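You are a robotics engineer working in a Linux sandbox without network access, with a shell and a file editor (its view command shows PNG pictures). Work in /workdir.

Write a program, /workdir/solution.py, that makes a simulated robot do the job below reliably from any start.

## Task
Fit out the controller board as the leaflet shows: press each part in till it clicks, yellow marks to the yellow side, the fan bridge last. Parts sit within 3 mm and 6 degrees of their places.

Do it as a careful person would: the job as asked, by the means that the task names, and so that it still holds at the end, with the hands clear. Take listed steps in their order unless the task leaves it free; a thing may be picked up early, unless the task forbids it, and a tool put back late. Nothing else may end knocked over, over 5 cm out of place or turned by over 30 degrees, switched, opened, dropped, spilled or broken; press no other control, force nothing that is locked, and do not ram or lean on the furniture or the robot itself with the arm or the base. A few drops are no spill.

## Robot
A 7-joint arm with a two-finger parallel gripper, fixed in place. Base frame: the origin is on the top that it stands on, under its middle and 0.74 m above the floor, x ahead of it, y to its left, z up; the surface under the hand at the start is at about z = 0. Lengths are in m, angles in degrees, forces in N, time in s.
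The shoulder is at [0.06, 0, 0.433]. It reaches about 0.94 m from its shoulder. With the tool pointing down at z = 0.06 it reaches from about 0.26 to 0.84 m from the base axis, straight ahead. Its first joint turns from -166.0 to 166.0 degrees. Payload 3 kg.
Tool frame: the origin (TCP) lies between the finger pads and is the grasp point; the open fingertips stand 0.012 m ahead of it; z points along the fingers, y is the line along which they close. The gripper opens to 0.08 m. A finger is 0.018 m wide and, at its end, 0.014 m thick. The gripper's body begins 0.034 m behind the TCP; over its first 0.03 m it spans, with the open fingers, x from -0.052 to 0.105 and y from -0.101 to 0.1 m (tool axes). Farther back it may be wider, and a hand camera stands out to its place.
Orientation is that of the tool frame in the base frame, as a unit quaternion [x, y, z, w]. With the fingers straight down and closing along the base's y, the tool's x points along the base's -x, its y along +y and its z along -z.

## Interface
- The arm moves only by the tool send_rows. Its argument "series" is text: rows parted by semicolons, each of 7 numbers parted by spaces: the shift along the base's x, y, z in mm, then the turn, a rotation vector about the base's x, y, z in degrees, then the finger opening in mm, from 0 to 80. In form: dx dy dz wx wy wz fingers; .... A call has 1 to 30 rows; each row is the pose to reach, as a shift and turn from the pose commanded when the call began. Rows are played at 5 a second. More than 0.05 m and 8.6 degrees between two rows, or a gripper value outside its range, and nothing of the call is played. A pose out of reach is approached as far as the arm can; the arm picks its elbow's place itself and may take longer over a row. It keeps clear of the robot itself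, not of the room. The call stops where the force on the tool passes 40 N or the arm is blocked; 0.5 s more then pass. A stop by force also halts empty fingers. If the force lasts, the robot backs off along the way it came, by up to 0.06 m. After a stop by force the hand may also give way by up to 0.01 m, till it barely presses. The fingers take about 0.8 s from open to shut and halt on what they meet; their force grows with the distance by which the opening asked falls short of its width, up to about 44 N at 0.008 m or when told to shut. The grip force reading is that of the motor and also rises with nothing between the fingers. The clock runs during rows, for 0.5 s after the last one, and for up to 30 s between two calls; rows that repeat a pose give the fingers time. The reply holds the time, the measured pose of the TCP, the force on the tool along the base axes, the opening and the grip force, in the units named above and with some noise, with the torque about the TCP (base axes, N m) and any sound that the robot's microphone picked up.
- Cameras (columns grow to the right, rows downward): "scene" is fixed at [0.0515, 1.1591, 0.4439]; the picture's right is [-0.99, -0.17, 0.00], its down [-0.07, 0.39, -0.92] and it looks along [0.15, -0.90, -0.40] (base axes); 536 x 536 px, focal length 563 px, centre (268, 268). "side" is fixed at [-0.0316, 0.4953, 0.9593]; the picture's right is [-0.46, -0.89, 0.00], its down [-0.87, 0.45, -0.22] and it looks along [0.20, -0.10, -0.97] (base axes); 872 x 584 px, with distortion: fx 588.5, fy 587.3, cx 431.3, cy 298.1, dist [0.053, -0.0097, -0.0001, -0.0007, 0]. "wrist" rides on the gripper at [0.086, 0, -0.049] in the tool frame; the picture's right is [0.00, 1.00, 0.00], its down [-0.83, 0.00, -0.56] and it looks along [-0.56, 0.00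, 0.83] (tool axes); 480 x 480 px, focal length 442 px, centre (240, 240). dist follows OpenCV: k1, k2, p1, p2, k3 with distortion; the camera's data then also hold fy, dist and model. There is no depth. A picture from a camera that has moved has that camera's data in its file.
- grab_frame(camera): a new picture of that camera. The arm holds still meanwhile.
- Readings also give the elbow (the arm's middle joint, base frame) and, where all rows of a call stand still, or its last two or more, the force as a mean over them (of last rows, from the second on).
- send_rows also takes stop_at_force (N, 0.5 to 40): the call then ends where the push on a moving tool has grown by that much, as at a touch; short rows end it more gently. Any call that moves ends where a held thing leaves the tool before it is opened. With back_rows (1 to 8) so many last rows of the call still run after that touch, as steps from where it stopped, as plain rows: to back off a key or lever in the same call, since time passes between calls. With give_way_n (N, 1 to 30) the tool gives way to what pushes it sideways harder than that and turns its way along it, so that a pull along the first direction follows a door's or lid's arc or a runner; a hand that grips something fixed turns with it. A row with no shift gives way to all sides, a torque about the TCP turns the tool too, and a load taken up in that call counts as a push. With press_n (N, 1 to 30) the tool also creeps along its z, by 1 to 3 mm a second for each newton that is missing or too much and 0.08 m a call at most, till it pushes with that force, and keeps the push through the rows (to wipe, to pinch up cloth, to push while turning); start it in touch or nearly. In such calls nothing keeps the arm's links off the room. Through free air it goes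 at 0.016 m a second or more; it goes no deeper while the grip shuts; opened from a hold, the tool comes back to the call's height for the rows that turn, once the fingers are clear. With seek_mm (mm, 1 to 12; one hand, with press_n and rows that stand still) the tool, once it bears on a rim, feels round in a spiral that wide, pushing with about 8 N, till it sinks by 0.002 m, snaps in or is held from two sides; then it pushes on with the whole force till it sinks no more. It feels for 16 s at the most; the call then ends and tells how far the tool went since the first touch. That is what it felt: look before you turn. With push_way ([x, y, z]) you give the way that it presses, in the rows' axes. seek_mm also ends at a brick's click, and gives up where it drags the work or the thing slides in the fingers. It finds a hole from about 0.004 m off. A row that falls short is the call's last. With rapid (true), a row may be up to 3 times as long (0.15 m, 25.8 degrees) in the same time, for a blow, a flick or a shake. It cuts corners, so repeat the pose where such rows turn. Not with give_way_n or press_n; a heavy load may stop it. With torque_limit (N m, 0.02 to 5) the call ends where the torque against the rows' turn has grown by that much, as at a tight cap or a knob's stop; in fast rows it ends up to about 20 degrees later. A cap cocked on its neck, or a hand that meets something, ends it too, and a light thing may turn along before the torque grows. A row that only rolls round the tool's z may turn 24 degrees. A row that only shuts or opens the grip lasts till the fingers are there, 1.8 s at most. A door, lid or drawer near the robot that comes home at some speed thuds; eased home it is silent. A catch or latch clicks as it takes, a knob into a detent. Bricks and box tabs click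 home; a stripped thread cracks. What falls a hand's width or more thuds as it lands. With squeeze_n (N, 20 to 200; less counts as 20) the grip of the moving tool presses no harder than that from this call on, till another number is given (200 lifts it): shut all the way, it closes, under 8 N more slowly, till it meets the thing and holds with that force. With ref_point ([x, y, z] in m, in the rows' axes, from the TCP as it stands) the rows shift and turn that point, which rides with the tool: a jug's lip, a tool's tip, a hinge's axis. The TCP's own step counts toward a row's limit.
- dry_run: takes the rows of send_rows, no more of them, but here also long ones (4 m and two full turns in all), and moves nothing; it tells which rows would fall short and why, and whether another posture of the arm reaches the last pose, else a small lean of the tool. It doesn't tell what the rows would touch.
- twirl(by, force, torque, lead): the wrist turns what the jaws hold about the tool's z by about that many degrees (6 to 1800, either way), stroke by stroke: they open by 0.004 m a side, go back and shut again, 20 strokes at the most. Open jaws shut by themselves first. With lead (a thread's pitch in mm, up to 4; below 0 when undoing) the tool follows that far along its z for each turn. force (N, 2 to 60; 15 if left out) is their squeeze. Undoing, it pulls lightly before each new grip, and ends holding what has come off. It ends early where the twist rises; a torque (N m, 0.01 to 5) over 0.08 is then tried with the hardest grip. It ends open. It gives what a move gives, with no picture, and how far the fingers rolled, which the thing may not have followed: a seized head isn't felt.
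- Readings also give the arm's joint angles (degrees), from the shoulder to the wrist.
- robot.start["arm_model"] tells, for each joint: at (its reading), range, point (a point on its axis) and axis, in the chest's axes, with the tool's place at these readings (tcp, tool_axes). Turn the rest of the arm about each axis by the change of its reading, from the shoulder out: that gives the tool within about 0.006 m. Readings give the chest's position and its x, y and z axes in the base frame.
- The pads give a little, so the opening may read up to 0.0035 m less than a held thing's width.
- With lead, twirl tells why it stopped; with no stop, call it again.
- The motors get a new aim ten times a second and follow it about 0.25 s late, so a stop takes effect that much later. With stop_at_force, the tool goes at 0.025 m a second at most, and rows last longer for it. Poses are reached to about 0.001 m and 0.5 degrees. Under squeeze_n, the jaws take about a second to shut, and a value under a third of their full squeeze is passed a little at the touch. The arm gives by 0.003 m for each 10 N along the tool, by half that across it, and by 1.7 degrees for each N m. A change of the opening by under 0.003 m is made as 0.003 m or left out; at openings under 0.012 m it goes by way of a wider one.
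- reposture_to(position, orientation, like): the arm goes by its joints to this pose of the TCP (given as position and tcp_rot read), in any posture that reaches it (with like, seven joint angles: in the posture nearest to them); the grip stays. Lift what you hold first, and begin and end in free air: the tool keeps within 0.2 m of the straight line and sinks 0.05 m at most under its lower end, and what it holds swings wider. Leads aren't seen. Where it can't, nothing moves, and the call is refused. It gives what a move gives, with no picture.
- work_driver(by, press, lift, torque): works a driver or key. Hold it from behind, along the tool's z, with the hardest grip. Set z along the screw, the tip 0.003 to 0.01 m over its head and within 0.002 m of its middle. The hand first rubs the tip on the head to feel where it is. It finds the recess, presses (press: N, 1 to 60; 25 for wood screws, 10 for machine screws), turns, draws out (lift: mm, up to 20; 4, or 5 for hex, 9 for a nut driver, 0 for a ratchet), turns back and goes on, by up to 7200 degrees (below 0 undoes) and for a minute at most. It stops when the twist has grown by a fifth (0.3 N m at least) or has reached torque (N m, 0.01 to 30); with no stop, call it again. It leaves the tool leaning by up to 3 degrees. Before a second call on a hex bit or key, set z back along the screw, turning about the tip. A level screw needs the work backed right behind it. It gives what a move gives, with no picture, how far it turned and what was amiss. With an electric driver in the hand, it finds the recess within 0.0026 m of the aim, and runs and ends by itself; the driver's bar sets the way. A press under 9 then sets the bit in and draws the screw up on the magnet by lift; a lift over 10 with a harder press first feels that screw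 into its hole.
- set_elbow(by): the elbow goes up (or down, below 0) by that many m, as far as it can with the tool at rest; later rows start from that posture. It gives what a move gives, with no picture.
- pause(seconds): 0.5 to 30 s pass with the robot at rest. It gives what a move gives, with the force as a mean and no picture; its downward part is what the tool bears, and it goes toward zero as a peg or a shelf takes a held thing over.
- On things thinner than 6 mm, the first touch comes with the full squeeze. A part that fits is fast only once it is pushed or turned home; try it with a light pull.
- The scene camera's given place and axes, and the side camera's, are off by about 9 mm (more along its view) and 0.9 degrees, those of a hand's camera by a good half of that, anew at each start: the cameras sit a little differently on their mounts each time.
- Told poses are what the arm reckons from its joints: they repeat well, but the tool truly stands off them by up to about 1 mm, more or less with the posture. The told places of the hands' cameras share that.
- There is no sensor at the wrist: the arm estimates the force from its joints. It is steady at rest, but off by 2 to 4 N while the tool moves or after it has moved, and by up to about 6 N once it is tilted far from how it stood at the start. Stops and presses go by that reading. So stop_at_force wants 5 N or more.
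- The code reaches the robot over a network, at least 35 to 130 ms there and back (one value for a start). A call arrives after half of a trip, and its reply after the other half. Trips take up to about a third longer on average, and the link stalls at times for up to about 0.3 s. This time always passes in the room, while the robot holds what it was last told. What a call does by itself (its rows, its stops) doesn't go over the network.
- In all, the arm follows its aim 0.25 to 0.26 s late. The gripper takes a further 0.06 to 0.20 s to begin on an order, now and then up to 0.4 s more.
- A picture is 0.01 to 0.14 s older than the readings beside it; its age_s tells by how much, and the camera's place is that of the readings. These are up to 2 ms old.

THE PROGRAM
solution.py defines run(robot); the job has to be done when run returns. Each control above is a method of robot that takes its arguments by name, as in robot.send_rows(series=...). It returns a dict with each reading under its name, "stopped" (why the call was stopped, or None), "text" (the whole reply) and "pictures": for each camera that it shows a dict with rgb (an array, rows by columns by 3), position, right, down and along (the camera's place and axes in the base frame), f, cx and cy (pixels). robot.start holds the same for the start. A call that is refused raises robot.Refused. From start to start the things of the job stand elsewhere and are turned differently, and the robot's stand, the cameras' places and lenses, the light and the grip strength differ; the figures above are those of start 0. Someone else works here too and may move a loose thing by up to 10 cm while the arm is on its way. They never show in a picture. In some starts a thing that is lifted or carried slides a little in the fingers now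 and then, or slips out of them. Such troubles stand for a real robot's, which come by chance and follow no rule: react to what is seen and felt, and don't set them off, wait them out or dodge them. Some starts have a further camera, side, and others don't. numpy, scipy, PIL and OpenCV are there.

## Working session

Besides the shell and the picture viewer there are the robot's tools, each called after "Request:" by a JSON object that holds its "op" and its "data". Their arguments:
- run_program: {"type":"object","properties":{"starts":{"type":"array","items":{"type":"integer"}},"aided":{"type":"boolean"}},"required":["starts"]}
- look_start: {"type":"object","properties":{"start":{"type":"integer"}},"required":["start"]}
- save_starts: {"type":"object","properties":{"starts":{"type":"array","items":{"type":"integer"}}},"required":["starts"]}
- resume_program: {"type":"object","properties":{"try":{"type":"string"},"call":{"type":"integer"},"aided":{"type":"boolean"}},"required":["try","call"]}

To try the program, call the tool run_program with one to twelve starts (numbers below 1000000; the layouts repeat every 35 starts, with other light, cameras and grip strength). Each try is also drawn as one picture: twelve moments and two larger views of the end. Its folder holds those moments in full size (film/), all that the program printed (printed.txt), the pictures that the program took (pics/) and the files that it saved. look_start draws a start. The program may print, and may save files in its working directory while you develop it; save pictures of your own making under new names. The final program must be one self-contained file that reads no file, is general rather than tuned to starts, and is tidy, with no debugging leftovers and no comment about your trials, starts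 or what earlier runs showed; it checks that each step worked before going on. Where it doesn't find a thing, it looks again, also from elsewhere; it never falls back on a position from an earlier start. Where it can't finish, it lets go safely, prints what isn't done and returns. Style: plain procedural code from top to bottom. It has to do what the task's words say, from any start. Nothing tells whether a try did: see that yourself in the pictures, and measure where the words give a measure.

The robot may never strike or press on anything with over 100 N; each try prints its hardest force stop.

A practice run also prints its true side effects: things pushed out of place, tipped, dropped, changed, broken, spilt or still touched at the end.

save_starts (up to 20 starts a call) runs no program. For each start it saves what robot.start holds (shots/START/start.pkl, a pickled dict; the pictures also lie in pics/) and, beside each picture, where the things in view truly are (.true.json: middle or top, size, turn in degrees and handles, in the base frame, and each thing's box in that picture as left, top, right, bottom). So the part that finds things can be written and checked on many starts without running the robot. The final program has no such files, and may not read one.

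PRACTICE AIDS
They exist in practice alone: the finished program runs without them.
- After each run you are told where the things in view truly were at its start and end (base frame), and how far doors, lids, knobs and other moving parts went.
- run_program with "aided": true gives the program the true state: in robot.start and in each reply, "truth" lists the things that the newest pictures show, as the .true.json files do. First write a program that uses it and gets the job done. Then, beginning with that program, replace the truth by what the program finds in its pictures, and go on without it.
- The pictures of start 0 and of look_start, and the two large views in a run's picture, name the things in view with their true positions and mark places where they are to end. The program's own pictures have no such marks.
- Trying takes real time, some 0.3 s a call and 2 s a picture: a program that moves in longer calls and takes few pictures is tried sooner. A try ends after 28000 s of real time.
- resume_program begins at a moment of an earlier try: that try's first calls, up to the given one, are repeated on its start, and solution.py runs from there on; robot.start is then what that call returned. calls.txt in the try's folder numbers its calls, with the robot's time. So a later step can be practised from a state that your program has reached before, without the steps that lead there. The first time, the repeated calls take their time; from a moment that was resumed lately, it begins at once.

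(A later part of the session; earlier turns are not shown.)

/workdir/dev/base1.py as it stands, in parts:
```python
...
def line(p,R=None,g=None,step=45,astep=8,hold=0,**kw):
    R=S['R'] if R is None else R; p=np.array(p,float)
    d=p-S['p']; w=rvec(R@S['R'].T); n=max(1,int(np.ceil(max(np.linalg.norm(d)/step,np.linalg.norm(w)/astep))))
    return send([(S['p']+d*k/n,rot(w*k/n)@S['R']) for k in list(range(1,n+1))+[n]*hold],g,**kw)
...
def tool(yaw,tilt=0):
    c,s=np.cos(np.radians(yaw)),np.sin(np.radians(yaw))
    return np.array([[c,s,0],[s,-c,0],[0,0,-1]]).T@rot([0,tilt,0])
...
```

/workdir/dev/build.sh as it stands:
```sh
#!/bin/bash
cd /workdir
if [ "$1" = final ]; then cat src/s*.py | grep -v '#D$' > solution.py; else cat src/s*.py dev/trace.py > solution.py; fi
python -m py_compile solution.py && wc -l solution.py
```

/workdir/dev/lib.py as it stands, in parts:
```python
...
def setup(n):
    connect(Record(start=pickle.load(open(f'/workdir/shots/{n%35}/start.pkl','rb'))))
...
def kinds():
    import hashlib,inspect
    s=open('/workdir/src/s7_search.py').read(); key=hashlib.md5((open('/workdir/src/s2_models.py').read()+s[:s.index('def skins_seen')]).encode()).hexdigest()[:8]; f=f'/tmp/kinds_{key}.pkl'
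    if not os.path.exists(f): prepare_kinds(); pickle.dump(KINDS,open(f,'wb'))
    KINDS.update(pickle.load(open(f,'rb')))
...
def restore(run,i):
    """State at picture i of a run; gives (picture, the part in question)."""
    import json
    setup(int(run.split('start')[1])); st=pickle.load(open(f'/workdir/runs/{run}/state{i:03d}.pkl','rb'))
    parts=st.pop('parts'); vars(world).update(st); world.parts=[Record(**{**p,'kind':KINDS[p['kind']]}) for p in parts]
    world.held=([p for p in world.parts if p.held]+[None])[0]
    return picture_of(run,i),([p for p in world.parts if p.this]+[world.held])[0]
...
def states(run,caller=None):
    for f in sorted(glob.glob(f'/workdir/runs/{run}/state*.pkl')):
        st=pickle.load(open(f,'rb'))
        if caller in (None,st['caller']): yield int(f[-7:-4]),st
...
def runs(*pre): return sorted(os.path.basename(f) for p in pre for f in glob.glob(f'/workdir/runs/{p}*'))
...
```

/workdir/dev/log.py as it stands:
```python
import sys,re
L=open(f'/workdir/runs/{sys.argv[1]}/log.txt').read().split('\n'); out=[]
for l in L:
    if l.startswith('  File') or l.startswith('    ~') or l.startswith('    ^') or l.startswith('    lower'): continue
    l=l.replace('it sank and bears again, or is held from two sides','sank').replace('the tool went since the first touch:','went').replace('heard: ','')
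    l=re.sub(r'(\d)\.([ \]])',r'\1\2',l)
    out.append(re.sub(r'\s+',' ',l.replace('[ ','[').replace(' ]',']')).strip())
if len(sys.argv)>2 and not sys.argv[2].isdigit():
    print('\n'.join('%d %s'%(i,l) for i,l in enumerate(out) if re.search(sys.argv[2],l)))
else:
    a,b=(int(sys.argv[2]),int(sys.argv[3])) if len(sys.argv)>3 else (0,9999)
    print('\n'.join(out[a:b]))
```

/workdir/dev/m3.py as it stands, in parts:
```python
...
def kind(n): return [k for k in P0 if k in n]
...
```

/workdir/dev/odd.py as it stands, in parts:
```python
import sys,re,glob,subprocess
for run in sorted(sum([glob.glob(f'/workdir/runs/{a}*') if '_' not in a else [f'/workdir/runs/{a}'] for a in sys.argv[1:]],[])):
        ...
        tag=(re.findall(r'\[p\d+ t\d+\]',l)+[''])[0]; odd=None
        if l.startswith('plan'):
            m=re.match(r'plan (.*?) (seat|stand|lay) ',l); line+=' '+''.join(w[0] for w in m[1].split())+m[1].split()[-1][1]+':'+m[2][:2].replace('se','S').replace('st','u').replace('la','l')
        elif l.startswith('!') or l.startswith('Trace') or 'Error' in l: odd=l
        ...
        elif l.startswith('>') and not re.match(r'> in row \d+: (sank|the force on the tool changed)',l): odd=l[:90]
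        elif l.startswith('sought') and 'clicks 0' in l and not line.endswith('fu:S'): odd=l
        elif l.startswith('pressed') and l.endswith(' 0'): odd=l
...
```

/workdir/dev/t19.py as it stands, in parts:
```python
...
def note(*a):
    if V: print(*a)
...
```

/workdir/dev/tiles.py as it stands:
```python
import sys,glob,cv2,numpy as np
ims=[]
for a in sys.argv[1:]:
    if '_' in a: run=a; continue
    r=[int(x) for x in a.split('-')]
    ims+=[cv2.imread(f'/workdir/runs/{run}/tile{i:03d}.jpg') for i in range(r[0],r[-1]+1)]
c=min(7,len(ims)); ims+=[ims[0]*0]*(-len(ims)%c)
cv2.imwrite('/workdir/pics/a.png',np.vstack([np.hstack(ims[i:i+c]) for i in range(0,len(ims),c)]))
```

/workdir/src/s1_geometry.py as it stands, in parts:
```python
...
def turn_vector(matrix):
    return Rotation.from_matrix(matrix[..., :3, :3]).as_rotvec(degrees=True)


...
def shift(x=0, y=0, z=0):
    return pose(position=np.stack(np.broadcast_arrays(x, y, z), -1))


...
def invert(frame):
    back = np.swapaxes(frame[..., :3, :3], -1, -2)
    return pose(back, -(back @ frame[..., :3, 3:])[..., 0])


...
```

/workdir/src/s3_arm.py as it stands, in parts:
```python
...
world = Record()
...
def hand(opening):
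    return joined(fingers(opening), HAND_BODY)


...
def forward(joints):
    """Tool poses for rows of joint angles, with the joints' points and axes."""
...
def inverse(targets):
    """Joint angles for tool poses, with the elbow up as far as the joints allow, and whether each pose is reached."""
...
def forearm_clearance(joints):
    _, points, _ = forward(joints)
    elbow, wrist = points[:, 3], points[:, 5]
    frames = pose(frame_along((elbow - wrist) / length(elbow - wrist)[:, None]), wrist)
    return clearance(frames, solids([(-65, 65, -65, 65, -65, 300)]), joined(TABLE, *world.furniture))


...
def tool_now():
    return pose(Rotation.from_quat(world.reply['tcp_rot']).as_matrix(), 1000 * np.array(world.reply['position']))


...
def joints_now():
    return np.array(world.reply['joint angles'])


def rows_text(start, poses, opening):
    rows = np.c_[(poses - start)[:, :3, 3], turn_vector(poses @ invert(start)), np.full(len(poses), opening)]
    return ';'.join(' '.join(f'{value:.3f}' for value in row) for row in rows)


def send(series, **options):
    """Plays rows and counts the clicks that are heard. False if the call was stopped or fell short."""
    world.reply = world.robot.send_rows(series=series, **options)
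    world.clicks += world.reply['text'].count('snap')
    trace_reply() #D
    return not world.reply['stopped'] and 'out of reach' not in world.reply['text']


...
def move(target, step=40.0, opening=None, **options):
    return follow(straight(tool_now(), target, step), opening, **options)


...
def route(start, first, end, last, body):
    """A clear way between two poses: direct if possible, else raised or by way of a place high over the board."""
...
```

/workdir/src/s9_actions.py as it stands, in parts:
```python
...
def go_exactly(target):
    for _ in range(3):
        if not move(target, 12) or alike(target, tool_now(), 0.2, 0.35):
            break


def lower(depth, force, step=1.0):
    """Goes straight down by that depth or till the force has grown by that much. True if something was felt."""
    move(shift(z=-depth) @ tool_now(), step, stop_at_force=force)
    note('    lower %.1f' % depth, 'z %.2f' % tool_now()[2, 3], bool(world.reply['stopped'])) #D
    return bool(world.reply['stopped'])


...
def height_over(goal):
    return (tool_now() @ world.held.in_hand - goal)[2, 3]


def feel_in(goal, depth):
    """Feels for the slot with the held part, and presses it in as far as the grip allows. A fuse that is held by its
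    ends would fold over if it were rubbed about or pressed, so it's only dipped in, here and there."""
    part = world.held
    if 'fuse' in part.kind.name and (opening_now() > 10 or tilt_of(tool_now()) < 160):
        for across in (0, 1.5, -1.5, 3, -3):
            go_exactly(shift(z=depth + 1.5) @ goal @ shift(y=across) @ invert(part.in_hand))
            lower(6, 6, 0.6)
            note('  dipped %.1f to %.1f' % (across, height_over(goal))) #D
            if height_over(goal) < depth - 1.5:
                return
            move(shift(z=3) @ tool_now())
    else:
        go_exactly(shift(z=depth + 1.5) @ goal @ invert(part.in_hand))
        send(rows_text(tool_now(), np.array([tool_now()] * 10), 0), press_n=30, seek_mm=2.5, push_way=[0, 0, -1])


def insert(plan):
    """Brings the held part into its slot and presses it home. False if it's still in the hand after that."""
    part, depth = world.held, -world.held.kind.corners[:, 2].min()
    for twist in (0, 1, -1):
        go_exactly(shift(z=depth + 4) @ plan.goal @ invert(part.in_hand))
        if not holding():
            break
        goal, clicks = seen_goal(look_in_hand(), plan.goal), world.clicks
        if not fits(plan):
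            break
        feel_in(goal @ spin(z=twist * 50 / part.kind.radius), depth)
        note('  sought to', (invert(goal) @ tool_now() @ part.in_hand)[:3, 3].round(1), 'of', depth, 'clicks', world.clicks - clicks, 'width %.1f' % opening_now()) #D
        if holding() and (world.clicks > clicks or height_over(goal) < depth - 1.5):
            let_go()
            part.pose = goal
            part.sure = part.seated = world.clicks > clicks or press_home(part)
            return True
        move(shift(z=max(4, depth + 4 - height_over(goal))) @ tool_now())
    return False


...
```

```bash
cd /workdir; python - <<'E'
s=open('src/s9_actions.py').read()
old=s[s.index('def feel_in('):s.index('def insert(')]
new='''def feel_in(goal, depth):
    """Feels for the slot with the held part and presses it in. A fuse may fold over between the pads if it's rubbed
    about, so the mouth of its slot is first found by dipping it here and there."""
    part = world.held
    starts, heights = shift(z=depth + 1.5) @ goal @ shift(y=[0, 1.3, -1.3]) @ invert(part.in_hand), []
    for start in starts if 'fuse' in part.kind.name else []:
        go_exactly(start)
        lower(4.5, 6, 0.6)
        heights.append(height_over(goal) + 0.3 * bool(heights))
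        note('  dipped to %.1f' % height_over(goal)) #D
        move(shift(z=depth + 1.5 - height_over(goal)) @ tool_now())
    go_exactly(starts[np.argmin(heights or [0])])
    send(rows_text(tool_now(), np.array([tool_now()] * 10), 0), press_n=30, seek_mm=2.5, push_way=[0, 0, -1])


'''
s=s.replace(old,new); open('src/s9_actions.py','w').write(s)
s=open('dev/odd.py').read()
s=s.replace("import sys,re,glob,subprocess","import sys,re,glob,subprocess,os\nSKIP=os.environ.get('SKIP','@'); cur=''")
s=s.replace("        if l.startswith('plan'):\n","        if l.startswith('plan'): cur=l\n        if SKIP in cur[:20]: continue\n        if l.startswith('plan'):\n")
s=s.replace(" and not line.endswith('fu:S')","")
open('dev/odd.py','w').write(s)
E
dev/build.sh; SKIP=fuse python dev/odd.py 027 | cut -c1-150
```

```text
1822 solution.py
== 027_start1
 bdr:u bdr:u bdr:S bdr:l bdr:u bdr:S bdr:l bdr:u bdr:S rdr:u rdr:S ra:S re:u re:S mst:S pl:u pl:S pl:u pl:S fbr:S 
    931 > went [0.0, -0.0008, -0.0001] [3 2 7]
    932 sought to [0.4 1.7 0.8] of 8.0 clicks 0 width 39.2

== 027_start11
 bdr:u bdr:S bdr:l bdr:u bdr:S bdr:u bdr:S rdr:l rdr:u rdr:S ra:u ra:S 
    618 > in row 16: the held thing left the tool [1 0 1]
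    619 ! dropped [p174 t199]
 ra:S 
    623 grip 0.0 of 19.6 r
    624 ! no grip [2.7 -2.6 6] [p177 t202]
 ra:S 
    628 grip 22.5 of 19.6 
    629 ! no grip [0.1 0.2 0.2] [p180 t205]
 ra:S re:l re:u re:S mst:S pl:u pl:S pl:S fbr:S
== 027_start16
 bdr:u bdr:S bdr:u bdr:S bdr:l bdr:u 
    52 > in row 4: the held thing left the tool [2 2 0]
    53 ! dropped [p31 t24]
    54 ! look around [p33 t24]
 bdr:u bdr:S 
    75 > in row 2: the held thing left the tool [-0 1 -1]
 rdr:u rdr:S ra:S 
    789 > pop [3 0 -0]
 re:u 
    795 ! no grip [-0.1 0.6 4.8] [p195 t228]
 re:u re:S mst:S pl:l 
    823 > in row 4: the held thing left the tool [0 0 -0]
    824 ! dropped [p208 t245]
 pl:u pl:S pl:l pl:u pl:S fbr:S
== 027_start26
 bdr:u bdr:S bdr:l bdr:u bdr:S bdr:l bdr:u bdr:S rdr:u rdr:S ra:S re:u re:S mst:S pl:l pl:u pl:S pl:u pl:S fbr:S
== 027_start29
 bdr:l bdr:u 
    23 check [-2.6, 1.6, -0.3, 1.0] [p15 t5]
 bdr:u bdr:S bdr:l bdr:u bdr:S bdr:l bdr:u bdr:S rdr:S ra:S re:u re:S mst:S 
    520 check [-1.8, 3.0, -0.4, 0.0] [p168 t203]
 mst:S pl:u pl:S pl:l pl:u 
    549 check [0.8, -3.0, 0.2, 1.0] [p184 t221]
 pl:u pl:u pl:S 
    571 ! no plan for fan bridge (-191.3 167.0 22.4) tilt 180 in the way relay [p198 t237]
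 fbr:l 
    573 check [-2.7, 3.4, -1.3, 0.0] [p201 t237]
 fbr:l fbr:l fbr:S 
    591 sought to [-0.4 -0.1 4.7] of 8.0 clicks 0 width 39.3
    595 pressed to 6.1 0
    599 pressed to 6.1 0
 fbr:S 
    602 check [-4.7, 0.7, 3.0, 0.0] [p214 t251]
 fbr:S 
    605 check [4.7, 2.7, 2.9, 0.0] [p217 t254]
 fbr:S
== 027_start3
 bdr:l bdr:u bdr:S bdr:u bdr:S bdr:u bdr:S rdr:l 
    67 > in row 7: the held thing left the tool [-1 -1 -0]
    68 ! dropped [p37 t35]
    69 ! look around [p39 t35]
 rdr:l 
    83 > in row 9: the held thing left the tool [-2 0 0]
    84 ! dropped [p45 t38]
    86 ! look around [p47 t38]
 rdr:l rdr:u rdr:S ra:S re:S mst:S pl:u pl:S pl:S fbr:S
== 027_start32
 bdr:u bdr:S bdr:l bdr:u bdr:S bdr:u bdr:S rdr:l rdr:u rdr:S ra:S re:l re:u 
    613 > in row 17: the arm was blocked (forearm on something outside) [-1 -2 2]
 re:u 
    618 > in row 23: the arm was blocked (forearm on something outside) [0 0 2]
    619 ! reposed None [p176 t204]
 re:S mst:S pl:u pl:S pl:l pl:u pl:S fbr:S 
    672 check [0.4, 3.7, 0.2, 0.0] [p205 t236]
 fbr:S
== 027_start4
 bdr:l bdr:u bdr:S bdr:l bdr:u bdr:S bdr:l bdr:u bdr:S rdr:u rdr:S ra:S re:u re:S mst:S pl:l pl:u pl:S pl:l pl:u pl:S fbr:S
== 027_start5
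 bdr:u bdr:S bdr:l bdr:u bdr:S bdr:u bdr:S rdr:l rdr:u rdr:S ra:S re:u re:S mst:S pl:l pl:u pl:S pl:l pl:u 
    646 ! no route [p193 t231]
 pl:S fbr:S
== 027_start6
 bdr:u bdr:S bdr:u bdr:S bdr:u bdr:S rdr:u rdr:S fbr:l 
    93 ! no route [p57 t49]
    94 ! replan lay w39 o0 c13.9 pick -0 place +50 at (210.0 111.9 23.8) tilt 50 [p57 t49]
    95 ! no route [p57 t49]
    96 ! replan lay w39 o0 c18.9 pick -0 place +50 at (210.0 111.9 23.8) tilt 50 [p57 t49]
    97 ! no route [p57 t49]
    98 ! replan back [p57 t49]
    101 ! no plan for blue fuse (-135.1 82.7 14.6) tilt 90 in the way fan bridge [p59 t51]
 fbr:l ra:S 
    357 ! look around [p113 t121]
    359 ! look around [p118 t121]
 re:S mst:S pl:u pl:S pl:u 
    400 > out of reach, approached as far as the arm can: row 10 (row 10: joint 5, 6 at its end (1
    401 ! replan stand w20 o0 c5.2 pick -27 place +59 at (150.1 -86.2 19.0) tilt 4 [p140 t143]
    402 > out of reach, approached as far as the arm can: row 12 (row 12: joint 5, 6 at its end (1
    403 ! replan stand w20 o0 c5.6 pick -27 place +59 at (174.1 45.8 19.0) tilt 4 [p140 t143]
    404 ! no route [p140 t143]
    405 > out of reach, approached as far as the arm can: row 11 (row 11: joint 5, 6 at its end (1
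    406 ! replan back [p140 t143]
    408 > out of reach, approached as far as the arm can: row 26 (row 26: joint 6, 7 at its end (1
    409 ! no route [p141 t143]
    410 ! no route [p141 t143]
    411 > out of reach, approached as far as the arm can: row 11 (row 11: joint 5, 6 at its end (1
 pl:u pl:S fbr:S
== 027_start7
 bdr:u bdr:S bdr:l bdr:u bdr:S bdr:u bdr:S rdr:l rdr:u rdr:S ra:S re:S mst:S pl:u pl:S pl:l pl:u pl:S fbr:S
== 027_start9
 bdr:l bdr:u bdr:S bdr:l bdr:u bdr:S bdr:u bdr:S rdr:u rdr:S ra:S re:u re:S mst:S pl:u pl:S pl:l pl:u pl:S fbr:S
```

```bash
cd /workdir; python dev/log.py 027_start16 68 78 | cut -c1-130; echo ...; python dev/log.py 027_start16 779 796 | cut -c1-130; echo ...; python dev/log.py 027_start29 | grep -A9 "plan radio" | cut -c1-130;  echo ...; grep -h -B4 "passed its limit" runs/027*/log.txt | cut -c1-130; grep -h "sought" runs/027*/log.txt | grep "clicks [1-9]" | sed 's/.*\[\(.*\)\] of \(...\) clicks \(.\).*/\1 \2 \3/' | awk '{a[$4]=a[$4]" "$3} END{for(k in a) print k":"a[k]}'
```

```text
plan blue driver seat w14 o24 c4.0 pick -0 place +0 at (20.0 32.0 34.6) tilt 0 t=359 [p42 t30]
check moved [-0.1 0.8 -0.4] 0.0 [270 442 282 269 270] [0.2 0.25 0.2 0.2 0.2] [p43 t30]
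grip 13.2 of 14.0 room 12.3 off [-0.7 0.4 0]
in hand [0.1 -0.6 0.1] [-0.2 0.1 0] q 0.21 [p44 t31]
board [-0.8 0.3 0.4] [0.3 -0 0] q 0.23
> in row 10: sank went [-0.0011, -0.0011, -0.0059] | snap [0 0 4]
sought to [1.1 0 -0.4] of 6.0 clicks 1 width 13.2
> in row 2: the held thing left the tool [-0 1 -1]
seen red driver (-34.3 -144.1 8.5) tilt 94 merit 396.0 0.3 [p46 t33]
plan red driver stand w14 o24 c14.5 pick -22 place +58 at (-233.7 -87.2 19.4) tilt 14 t=398 [p46 t35]
...
seen blue fuse (255.7 80.4 22.4) tilt 90 merit 75.0 0.28 [p188 t218]
! FAILED blue fuse [p188 t220]
seen radio (318.6 51.7 6.9) tilt 0 merit 308.0 0.29 [p190 t220]
plan radio seat w16 o26 c14.1 pick +21 place +21 at (68.0 -10.0 34.6) tilt 0 t=2772 [p190 t222]
check moved [-0.8 -0.5 -0.3] 1.0 [268 264 191 124 30] [0.26 0.26 0.19 0.17 0.2] [p191 t222]
grip 14.9 of 15.6 room 11.6 off [-0.2 -0.1 0.1]
in hand [-0.3 -0 -0.4] [-0 -0.3 0] q 0.15 [p192 t223]
board [-0.4 -0.1 -0.2] [0 0.2 -0] q 0.22
> in row 10: sank went [-0.0008, -0.0018, -0.0058] | snap [3 0 3]
sought to [0.6 0.6 1.1] of 6.0 clicks 1 width 14.9
> pop [3 0 -0]
holder q 0.02
seen relay (201.2 35.2 20.6) tilt 90 merit 564.0 0.26 [p194 t225]
plan relay stand w23 o33 c14.9 pick -21 place +65 at (-210.0 -86.5 19.5) tilt 4 t=2819 [p194 t227]
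check moved [1.2 -0.4 -0.6] 1.0 [482 580 432 584 563] [0.16 0.22 0.12 0.21 0.18] [p195 t227]
> in row 6: the force on the tool changed by as much as was asked [2 0 1]
! no grip [-0.1 0.6 4.8] [p195 t228]
...
plan radio seat w16 o26 c10.0 pick -9 place -9 at (68.0 -10.0 34.6) tilt 0 t=2032 [p157 t189]
check moved [2.6 0.1 0] 1.0 [28 305 173 139 178] [0.14 0.24 0.17 0.16 0.19] [p158 t189]
grip 15.0 of 15.6 room 11.5 off [0.9 -0.1 0.1]
in hand [-0.4 -0.1 -0.5] [0 1.1 -0] q 0.17 [p159 t190]
board [-0.7 -0.3 0] [-0.3 0.1 0.3] q 0.29
> in row 10: sank went [-0.0006, 0.0007, -0.0051] | snap [0 1 2]
sought to [-0.2 -0.8 -0.3] of 6.0 clicks 1 width 15.0
plan relay stand w23 o33 c10.2 pick -27 place +61 at (234.1 70.2 19.4) tilt 2 t=2079 [p159 t192]
check moved [0 0.1 -0.1] 1.0 [755 753 720 479 455] [0.41 0.4 0.38 0.23 0.16] [p160 t192]
grip 22.1 of 23.0 room 2.3 off [-0.2 0.3 -0]
...
    lower 11.0 z 31.70 True 
  seen blue fuse (255.5 80.4 22.4) tilt 90 merit 79.0 0.28  [p185 t215]
plan blue fuse seat w5 o15 c23.0 pick -27 place +63 at (-28.0 -8.0 34.6) tilt 0 t=2737 [p185 t217]
  check moved [-0.9 -0.6 -1.6] 0.0 [128. 203. 161. 123. 109.] [0.29 0.44 0.37 0.28 0.29] [p186 t217]
   > in row 1: the force on the tool passed its limit at 40 N (the readings are from af  [ 2. -0.  1.] 
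--
  dipped -3.0 to 5.5 
  sought to [-0.3 -3.4  7.8] of 6.6 clicks 0 width 17.9 
! replan back [p159 t198]
   > in row 23: the arm was blocked (forearm on something outside)  [2. 2. 0.] 
! reposed the force on the tool passed its limit at 54 N (the readings are from after the stop); the commanded pose is now the mea
--
  rough blue fuse (-26.3 -1.5 32.6) tilt 10 25 
  seen blue fuse (-26.9 -2.1 27.0) tilt 0 merit 71.0 0.22  [p133 t115]
plan blue fuse seat w5 o15 c8.6 pick -3 place -3 at (-28.0 -8.0 34.6) tilt 0 t=1313 [p133 t117]
  check moved [-0.2 -0.3 -0.1] 1.0 [109. 108.  76.  51.  43.] [0.17 0.16 0.11 0.1  0.1 ] [p134 t117]
   > in row 1: the force on the tool passed its limit at 40 N (the readings are from af  [ 2. -0. -2.] 
6.0: -0.7 -0.1 -0.3 -0.9 -0.4 2.3 -0.4 -0. 0. -0.3 0.4 -0.2 -0.4 -0.5 1.1 -0.6 1.1 -0. -0. -1.7 -2.3 -1.1 -1.7 -0.7 -0.3 -0.8 -0.2 -0.7 -0.4 -0.8 -0.2 -1.5 -1.4 -0.7 -1.1 0.7 -0.4 -0.9 -0.3 -0.6 0.7 -0.5 -0.5 -1.3 0. -0.5 -0.1 0. -0.9 0.2 -0.7 -0.4 -0.8 -2.4 -0.4 -0.9 -0.9 -0.5 -0.9 -0.5
6.6: -0.1 -1.4
7.2: 0.1 0.6 0.6 -0.1 -0.4 -0.1 -0.5 -0.1 -0.2 -1.1 -0.8 0.2
6.8: -0.2 -0.3 0.6 2.5 -0.4 -0.3 0.2 -0.4 -1.7 0.5 5.3 0.5 0.2 0.3 -0.3 -0.3 -0.5 -0.6 -0.1 -0.6 0. 0.1 -0.4 -0.4
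8.0: -0.2 -0.1 -0.1 0.2 0.6 -0.7 2.9 -0.4 -0.8 0.3 2.9 1.4 -1.1 -0.2 1.9 0.3 -0.3 -0.1 -0.8 -0.1 -0.8 -0.3 -0.1
```

```bash
cd /workdir; grep -c pop runs/027*/log.txt | tr '\n' ' '; cd dev; python - <<'E'
from lib import *
for run,a,b in (('027_start29',158,170),('027_start16',191,196)):
    last=None
    for i,st in states(run):
        if a<=i<=b or i>200 and i%10==0:
            t=[t for t in st['truth'] if 'radio' in t['name']]
            if t and str(t[0])!=last: last=str(t[0]); print(run,i,st['caller'],t[0]['centre'],t[0]['yaw'],t[0]['tilt'],t[0]['foot_top_z'], 't',st['reply']['time_s'])
# all seated parts' final states
import collections
for run in runs('027'):
    st=list(states(run))[-1][1]
    print(run[4:],[(t['name'].split()[-1][:3],t['tilt'],t['foot_top_z'][1]) for t in st['truth'] if 'foot_top_z' in t and t['tilt']>0 and 'fuse' not in t['name'] and t['foot_top_z'][0]>0.024 and 'bridge' not in t['name']])
E
python tiles.py 027_start29 189-191 027_start16 222-224
```

```text
runs/027_start1/log.txt:0 runs/027_start11/log.txt:0 runs/027_start16/log.txt:1 runs/027_start26/log.txt:0 runs/027_start29/log.txt:0 runs/027_start3/log.txt:0 runs/027_start32/log.txt:0 runs/027_start4/log.txt:0 runs/027_start5/log.txt:0 runs/027_start6/log.txt:0 runs/027_start7/log.txt:0 runs/027_start9/log.txt:0 027_start29 158 still_there [0.037, -0.229, 0.008] -89.0 0 [0.0, 0.016] t 2050.0
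027_start29 159 look_in_hand [0.263, -0.378, 0.048] 135.0 1 [0.04, 0.056] t 2066.1
027_start29 160 still_there [0.262, -0.376, 0.039] 135.0 3 [0.03, 0.048] t 2087.5
027_start29 162 look_at [0.262, -0.376, 0.039] 135.0 2 [0.03, 0.047] t 2109.6
027_start29 210 still_there [0.263, -0.376, 0.039] 135.0 2 [0.03, 0.047] t 2553.5
027_start16 191 still_there [0.243, 0.042, 0.008] -167.0 0 [0.0, 0.016] t 2784.0
027_start16 192 look_in_hand [0.377, 0.264, 0.046] -135.0 0 [0.038, 0.054] t 2797.8
027_start16 193 look_at [0.379, 0.266, 0.043] -135.0 32 [0.03, 0.057] t 2815.3
027_start16 196 look_at [0.379, 0.266, 0.043] -135.0 28 [0.03, 0.056] t 2846.9
start1 [('plu', 1, 0.049), ('plu', 3, 0.05)]
start11 [('rel', 2, 0.057), ('plu', 1, 0.049)]
start16 [('dri', 1, 0.052), ('rel', 1, 0.057), ('mod', 28, 0.056), ('sti', 1, 0.062)]
start26 [('plu', 1, 0.049)]
start29 [('dri', 1, 0.051), ('mod', 2, 0.047), ('plu', 1, 0.049), ('sti', 1, 0.062)]
start3 []
start32 [('sti', 1, 0.062)]
start4 [('dri', 1, 0.051), ('dri', 4, 0.052), ('sti', 1, 0.062)]
start5 [('plu', 1, 0.049)]
start6 [('dri', 2, 0.051), ('rel', 1, 0.057)]
start7 [('mod', 1, 0.045), ('plu', 2, 0.049), ('sti', 4, 0.063)]
start9 [('dri', 1, 0.051), ('plu', 1, 0.049), ('plu', 1, 0.049), ('sti', 1, 0.062)]
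```

View /workdir/pics/a.png

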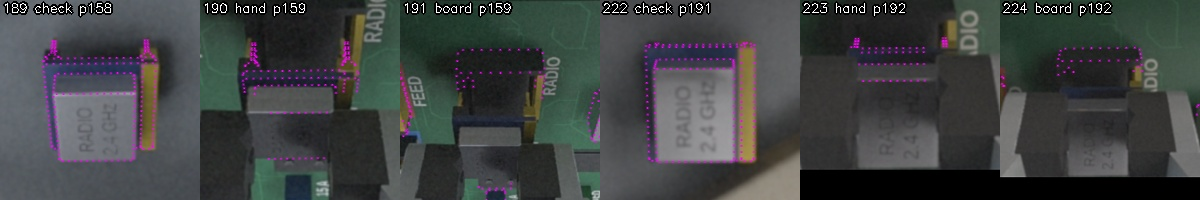

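```bash
cd /workdir; python dev/log.py 027_start32 608 622 | cut -c1-140; python dev/log.py 027_start4 | grep -n -B30 -A3 "blocked" | grep -v "dipped\|row.*changed" | cut -c1-140| tail -14;  python dev/log.py 027_start6 394 413 | cut -c1-170; python dev/log.py 027_start6 86 104 | cut -c1-140
```

```text
check moved [1.9 -0.7 -0.9] 1.0 [-134 203 151 11 43] [0.03 0.24 0.18 0.1 0.12] [p171 t198]
grip 22.1 of 23.0 room 17.6 off [0.1 -0.2 -0.2]
> in row 13: the force on the tool changed by as much as was asked [0 0 4]
seen relay (239.2 103.7 19.9) tilt 90 merit 506.0 0.3 [p173 t199]
plan relay stand w23 o33 c7.0 pick +57 place -33 at (270.0 94.0 19.2) tilt 0 t=2299 [p173 t201]
> in row 17: the arm was blocked (forearm on something outside) [-1 -2 2]
seen relay (239.8 103.9 19.9) tilt 90 merit 478.0 0.34 [p175 t201]
plan relay stand w23 o33 c7.3 pick -36 place +54 at (258.0 82.0 19.2) tilt 0 t=2324 [p175 t203]
check moved [0.9 0.5 0.6] 0.0 [522 515 319 326 240] [0.45 0.45 0.18 0.24 0.2] [p176 t203]
grip 22.1 of 23.0 room 3.2 off [0.1 -0.4 -0]
> in row 23: the arm was blocked (forearm on something outside) [0 0 2]
! reposed None [p176 t204]
in hand [0 0 0] [0.1 -0 -0] q 0.15 [p177 t204]
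> in row 8: the force on the tool changed by as much as was asked [-0 1 3]
453-check moved [-0 -0.2 -0.2] 0.0 [212 211 117 109 107] [0.35 0.34 0.2 0.2 0.14] [p141 t173]
454-grip 17.9 of 19.0 room 1.5 off [0.3 -0.2 0.5]
--
519-sought to [-0 -2.2 8.5] of 6.6 clicks 0 width 17.9
520-in hand [-0.2 -0 -0.3] [-0 0.4 0] q 0.11 [p158 t194]
521-board [-0 -0.1 0.2] [-0.1 0.1 -0] q 0.40
532-sought to [-0.3 -3.4 10] of 6.6 clicks 0 width 17.9
533-in hand [-0.1 -0 -0] [0 0 -0] q 0.30 [p159 t196]
534-board [-0.1 -0.1 0.4] [-0 0.1 -0] q 0.39
545-sought to [-0.3 -3.4 7.8] of 6.6 clicks 0 width 17.9
546-! replan back [p159 t198]
547:> in row 23: the arm was blocked (forearm on something outside) [2 2 0]
548-! reposed the force on the tool passed its limit at 54 N (the readings are from after the stop); the commanded pose is now the measured 
550-seen blue fuse (39.0 3.9 28.1) tilt 91 merit 245.0 0.45 [p161 t198]
> in row 10: sank went [-0.0001, -0.0001, -0.0056] | snap [1 -1 1]
sought to [-0.2 0.1 -0.1] of 6.8 clicks 1 width 20.3
seen plug (268.2 37.9 18.3) tilt 90 merit 468.0 0.24 [p139 t140]
plan plug stand w21 o31 c15.0 pick -27 place +59 at (162.0 -86.3 19.0) tilt 4 t=1665 [p139 t142]
check moved [0.5 -0.2 -0.7] 1.0 [463 465 268 239 148] [0.29 0.31 0.14 0.14 0.17] [p140 t142]
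grip 20.0 of 20.6 room 2.2 off [0.2 -0.1 -0.2]
> out of reach, approached as far as the arm can: row 10 (row 10: joint 5, 6 at its end (1 is at the shoulder); short by 0.004 m and 3.0 degrees) [3 0 1]
! replan stand w20 o0 c5.2 pick -27 place +59 at (150.1 -86.2 19.0) tilt 4 [p140 t143]
> out of reach, approached as far as the arm can: row 12 (row 12: joint 5, 6 at its end (1 is at the shoulder); short by 0.007 m and 8.0 degrees) [0 -0 -0]
! replan stand w20 o0 c5.6 pick -27 place +59 at (174.1 45.8 19.0) tilt 4 [p140 t143]
! no route [p140 t143]
> out of reach, approached as far as the arm can: row 11 (row 11: joint 5, 6 at its end (1 is at the shoulder); short by 0.03 m and 7.0 degrees) [1 -1 -1]
! replan back [p140 t143]
> in row 12: the force on the tool changed by as much as was asked [3 0 0]
> out of reach, approached as far as the arm can: row 26 (row 26: joint 6, 7 at its end (1 is at the shoulder); short by 0.002 m and 4.0 degrees) [1 -2 -1]
! no route [p141 t143]
! no route [p141 t143]
> out of reach, approached as far as the arm can: row 11 (row 11: joint 5, 6 at its end (1 is at the shoulder); short by 0.01 m and 2.0 degrees) [1 -1 0]
seen plug (270.3 39.1 18.3) tilt 90 merit 513.0 0.27 [p142 t143]
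seen blue fuse (-135.1 82.7 14.6) tilt 90 merit 140.0 0.32 [p54 t44]
! no plan for blue fuse (-135.1 82.7 14.6) tilt 90 in the way fan bridge [p54 t46]
seen fan bridge (-185.1 94.0 21.9) tilt 0 merit 3169.0 0.32 [p56 t46]
! no plan for blue fuse (-135.1 82.7 14.6) tilt 90 in the way fan bridge [p56 t48]
plan fan bridge lay w40 o50 c12.0 pick +0 place +50 at (210.0 111.9 23.8) tilt 50 t=498 [p56 t48]
check moved [0.1 0.2 0.2] 0.0 [3256 3251 2671 2364 1897] [0.26 0.26 0.23 0.24 0.21] [p57 t48]
grip 39.0 of 40.0 room 22.9 off [-0.1 -0.4 -0.4]
! no route [p57 t49]
! replan lay w39 o0 c13.9 pick -0 place +50 at (210.0 111.9 23.8) tilt 50 [p57 t49]
! no route [p57 t49]
! replan lay w39 o0 c18.9 pick -0 place +50 at (210.0 111.9 23.8) tilt 50 [p57 t49]
! no route [p57 t49]
! replan back [p57 t49]
> in row 12: the force on the tool changed by as much as was asked [1 -0 1]
seen fan bridge (-184.8 94.2 21.9) tilt 0 merit 3076.0 0.32 [p59 t49]
! no plan for blue fuse (-135.1 82.7 14.6) tilt 90 in the way fan bridge [p59 t51]
plan fan bridge lay w40 o50 c12.6 pick +0 place +50 at (222.0 111.9 23.8) tilt 50 t=542 [p59 t51]
check moved [0.1 0.3 0.2] 0.0 [2856 2838 2631 2577 2625] [0.31 0.31 0.27 0.27 0.27] [p60 t51]
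```

```bash
cd /workdir; ls runs/027_start32/film | head -20; cd dev; python - <<'E'
from lib import *
for run,I in (('027_start32',(172,173,174,175,176,177)),('027_start6',(139,140,141,142))):
    S=dict(states(run))
    for i in I: r=S[i]['reply']; print(run,i,S[i]['caller'],r['time_s'],r['position'],r['joint angles'],r['elbow'])
E
```

```text
00_0s.png
01_100s.png
02_174s.png
03_252s.png
04_405s.png
05_633s.png
06_963s.png
07_1250s.png
08_1540s.png
09_1798s.png
10_2221s.png
11_2672s.png
027_start32 172 look_at 2297.1 [0.2878, 0.3169, 0.0803] [74.7, 33.6, -12.4, 134.1, -19.6, 42.8, -19.7] [0.1412, 0.2289, 0.652]
027_start32 173 look_at 2299.4 [0.2965, 0.2657, 0.0933] [28.4, 26.5, 12.6, 160.5, -9.4, -10.5, -51.2] [0.239, 0.1172, 0.6798]
027_start32 174 look_at 2321.5 [0.273, 0.3105, 0.0816] [82.1, 31.5, -16.8, 140.6, -32.7, 34.8, -22.3] [0.116, 0.227, 0.6611]
027_start32 175 look_at 2324.3 [0.293, 0.2648, 0.0948] [40.1, 26.3, 3.0, 161.9, -11.9, -15.4, -25.7] [0.221, 0.1409, 0.6801]
027_start32 176 still_there 2330.8 [0.3015, 0.2503, 0.0707] [-11.7, 49.9, 20.6, 153.9, -56.4, -23.5, -50.0] [0.351, -0.031, 0.5781]
027_start32 177 look_in_hand 2346.7 [0.2769, 0.253, 0.0563] [23.8, 36.9, 4.7, 145.9, 89.4, 50.9, -3.2] [0.2909, 0.109, 0.636]
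027_start6 139 look_at 1664.9 [0.2606, -0.1206, 0.0936] [0.7, 27.4, -6.4, 156.7, 120.3, -2.9, 14.6] [0.2781, -0.0068, 0.676]
027_start6 140 still_there 1670.6 [0.2779, -0.1162, 0.07] [-18.2, 46.1, 12.1, 134.5, 135.0, -33.0, 12.9] [0.3349, -0.072, 0.5941]
027_start6 141 look_at 1734.5 [0.2501, -0.1551, 0.0882] [-99.6, 51.7, 54.5, 146.4, 116.8, -28.6, -69.7] [0.0798, -0.285, 0.5911]
027_start6 142 look_at 1782.4 [0.2615, -0.1332, 0.0919] [-54.4, 30.8, 34.4, 156.7, 102.1, -15.5, -84.5] [0.2262, -0.1521, 0.67]
```

```bash
cd /workdir/dev; cat > t20.py <<'E'
from lib import *
kinds()
run,a,b=sys.argv[1],int(sys.argv[2]),int(sys.argv[3])
restore(run,b); end=tool_now(); jend=joints_now(); restore(run,a); start=tool_now()
if len(sys.argv)>4: start=shift(z=18)@shift(z=-22)@start@shift(z=22)
print('leaflet',world.leaflet[:3,3],turn_vector(world.leaflet)); print(start[:3,3],start[:3,2],end[:3,3],end[:3,2])
j1=inverse(end[None])[0][0]; print('from',joints_now(),'plan end',j1,'real end',jend)
P=route(start,joints_now(),end,j1,hand(30)); print(len(P)); J,ok=inverse(P); _,pts,_=forward(J)
for i in range(0,len(P),2): print(i,P[i][:3,3].round(),P[i][:3,2],J[i].round(),ok[i],'wrist',pts[i,5].round(),'gap',forearm_clearance(J[i:i+1]).round())
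E
python t20.py 027_start32 176 177 1; python - <<'E'
from lib import *
setup(0); print(world.arm.range.T); print(world.arm.points, world.arm.tool[:3,3])
E
cp ../runs/027_start32/film/10_2221s.png ../pics/a.png
```

```text
leaflet [397.7  559.76  -0.08] [  0.01   0.   -94.52]
[298.06 262.73  48.88] [-0.16  0.57 -0.81] [276.9 253.   56.3] [-0.41  0.7  -0.59]
from [-11.7  49.9  20.6 153.9 -56.4 -23.5 -50. ] plan end [ 25.14  36.83   3.6  145.89  89.85  51.53  -3.22] real end [ 23.8  36.9   4.7 145.9  89.4  50.9  -3.2]
38
0 [313. 244.  49.] [-0.14  0.46 -0.87] [-15.  51.  32. 157. -15. -18. -85.] True wrist [260. 117. 227.] gap [10.]
2 [337. 199.  49.] [-0.15  0.25 -0.96] [ -4.  39.  25. 156.  -3.  -9. -89.] True wrist [284. 118. 252.] gap [10.]
4 [336. 145.  49.] [-0.26  0.07 -0.96] [  14.   32.   13.  154.   27.    7. -110.] True wrist [305. 133. 271.] gap [10.]
6 [306. 183.  58.] [-0.3   0.28 -0.91] [  30.   30.    5.  151.   77.   22. -148.] True wrist [309. 179. 283.] gap [10.]
8 [298. 238.  86.] [-0.22  0.48 -0.85] [  36.   25.    3.  151.   99.   30. -165.] True wrist [303. 201. 308.] gap [10.]
10 [298. 263.  99.] [-0.17  0.57 -0.8 ] [  38.   23.    3.  151.  108.   34. -164.] True wrist [301. 208. 317.] gap [10.]
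12 [298. 263.  99.] [-0.18  0.59 -0.79] [  37.   23.    2.  152.  106.   35. -151.] True wrist [304. 204. 316.] gap [10.]
14 [297. 263.  99.] [-0.2   0.6  -0.77] [  35.   24.    3.  151.  104.   36. -138.] True wrist [307. 199. 314.] gap [10.]
16 [296. 263.  99.] [-0.22  0.61 -0.76] [  34.   24.    4.  151.  103.   38. -124.] True wrist [310. 195. 313.] gap [10.]
18 [295. 262.  99.] [-0.24  0.62 -0.74] [  33.   24.    4.  151.  101.   39. -111.] True wrist [312. 191. 311.] gap [10.]
20 [293. 262.  99.] [-0.26  0.64 -0.73] [ 32.  24.   4. 151.  99.  41. -98.] True wrist [315. 186. 310.] gap [10.]
22 [292. 261. 100.] [-0.28  0.65 -0.71] [ 31.  25.   4. 151.  98.  43. -84.] True wrist [317. 181. 308.] gap [10.]
24 [290. 260. 100.] [-0.3   0.66 -0.69] [ 31.  25.   3. 152.  96.  44. -70.] True wrist [320. 177. 307.] gap [10.]
26 [288. 259. 101.] [-0.32  0.66 -0.68] [ 30.  25.   3. 152.  94.  46. -57.] True wrist [322. 172. 306.] gap [10.]
28 [286. 258. 102.] [-0.34  0.67 -0.66] [ 30.  25.   2. 152.  93.  48. -43.] True wrist [324. 168. 304.] gap [10.]
30 [283. 257. 103.] [-0.36  0.68 -0.64] [ 29.  26.   2. 152.  91.  49. -30.] True wrist [326. 163. 303.] gap [10.]
32 [281. 255. 104.] [-0.38  0.69 -0.62] [ 29.  26.   2. 152.  90.  51. -17.] True wrist [328. 159. 302.] gap [10.]
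34 [278. 254. 106.] [-0.4   0.69 -0.6 ] [ 28.  26.   2. 152.  88.  52.  -4.] True wrist [330. 154. 300.] gap [10.]
36 [278. 253.  81.] [-0.41  0.7  -0.59] [ 26.  32.   2. 149.  89.  52.  -0.] True wrist [336. 154. 275.] gap [10.]
[[-120.  -99. -164.    6. -164.  -33. -209.]
 [ 120.   99.  164.  174.  164.  179.  119.]]
[[ 60.1   0.  432.9]
 [ 60.1   0.  432.9]
 [ 16.8 -39.5 743.4]
 [ 74.8  17.1 758.7]
 [296.  230.  513.7]
 [296.  230.  513.7]
 [359.5 290.9 406.7]] [359.5 290.9 306.7]
```

View /workdir/pics/a.png

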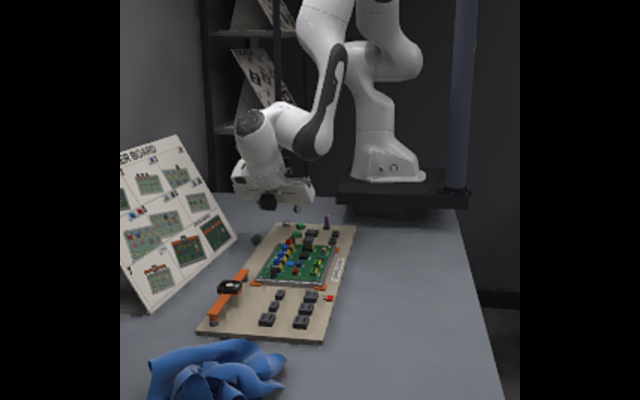

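```bash
cd /workdir; ls; wc -l src/*.py dev/*.py; cat dev/build.sh
```

```text
__pycache__
all.txt
dev
lst.py
pics
runs
shots
solution.py
src
src_v1
start0
stats_.py
   147 src/s1_geometry.py
   169 src/s2_models.py
   224 src/s3_arm.py
   121 src/s4_edges.py
   142 src/s5_pictures.py
   101 src/s6_colours.py
   388 src/s7_search.py
   221 src/s8_plans.py
   249 src/s9_actions.py
    33 dev/ba.py
    39 dev/base0.py
    74 dev/base1.py
    50 dev/c1.py
    46 dev/col1.py
     9 dev/crop.py
    15 dev/e1.py
    23 dev/e2.py
    18 dev/e3.py
    26 dev/e4.py
    20 dev/e5.py
     7 dev/e6.py
     9 dev/e7.py
    21 dev/e8.py
    37 dev/io_.py
    70 dev/lib.py
    12 dev/log.py
    36 dev/m2.py
    49 dev/m3.py
    10 dev/m4.py
    32 dev/m5.py
    34 dev/m_board.py
    16 dev/mock.py
    16 dev/mock0.py
     5 dev/mont.py
    28 dev/odd.py
    19 dev/parts_m.py
     9 dev/pm2.py
    14 dev/pm3.py
    11 dev/t1.py
    12 dev/t10.py
    10 dev/t11.py
     9 dev/t12.py
    16 dev/t13.py
    11 dev/t14.py
    15 dev/t15.py
    10 dev/t16.py
    11 dev/t17.py
    21 dev/t18.py
    48 dev/t19.py
     7 dev/t2.py
     9 dev/t20.py
    11 dev/t3.py
     6 dev/t4.py
    18 dev/t5.py
    18 dev/t6.py
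    20 dev/t7.py
    27 dev/t8.py
    18 dev/t9.py
     8 dev/tiles.py
    60 dev/trace.py
   103 dev/vis0.py
  3018 total
#!/bin/bash
cd /workdir
if [ "$1" = final ]; then cat src/s*.py | grep -v '#D$' > solution.py; else cat src/s*.py dev/trace.py > solution.py; fi
python -m py_compile solution.py && wc -l solution.py
```

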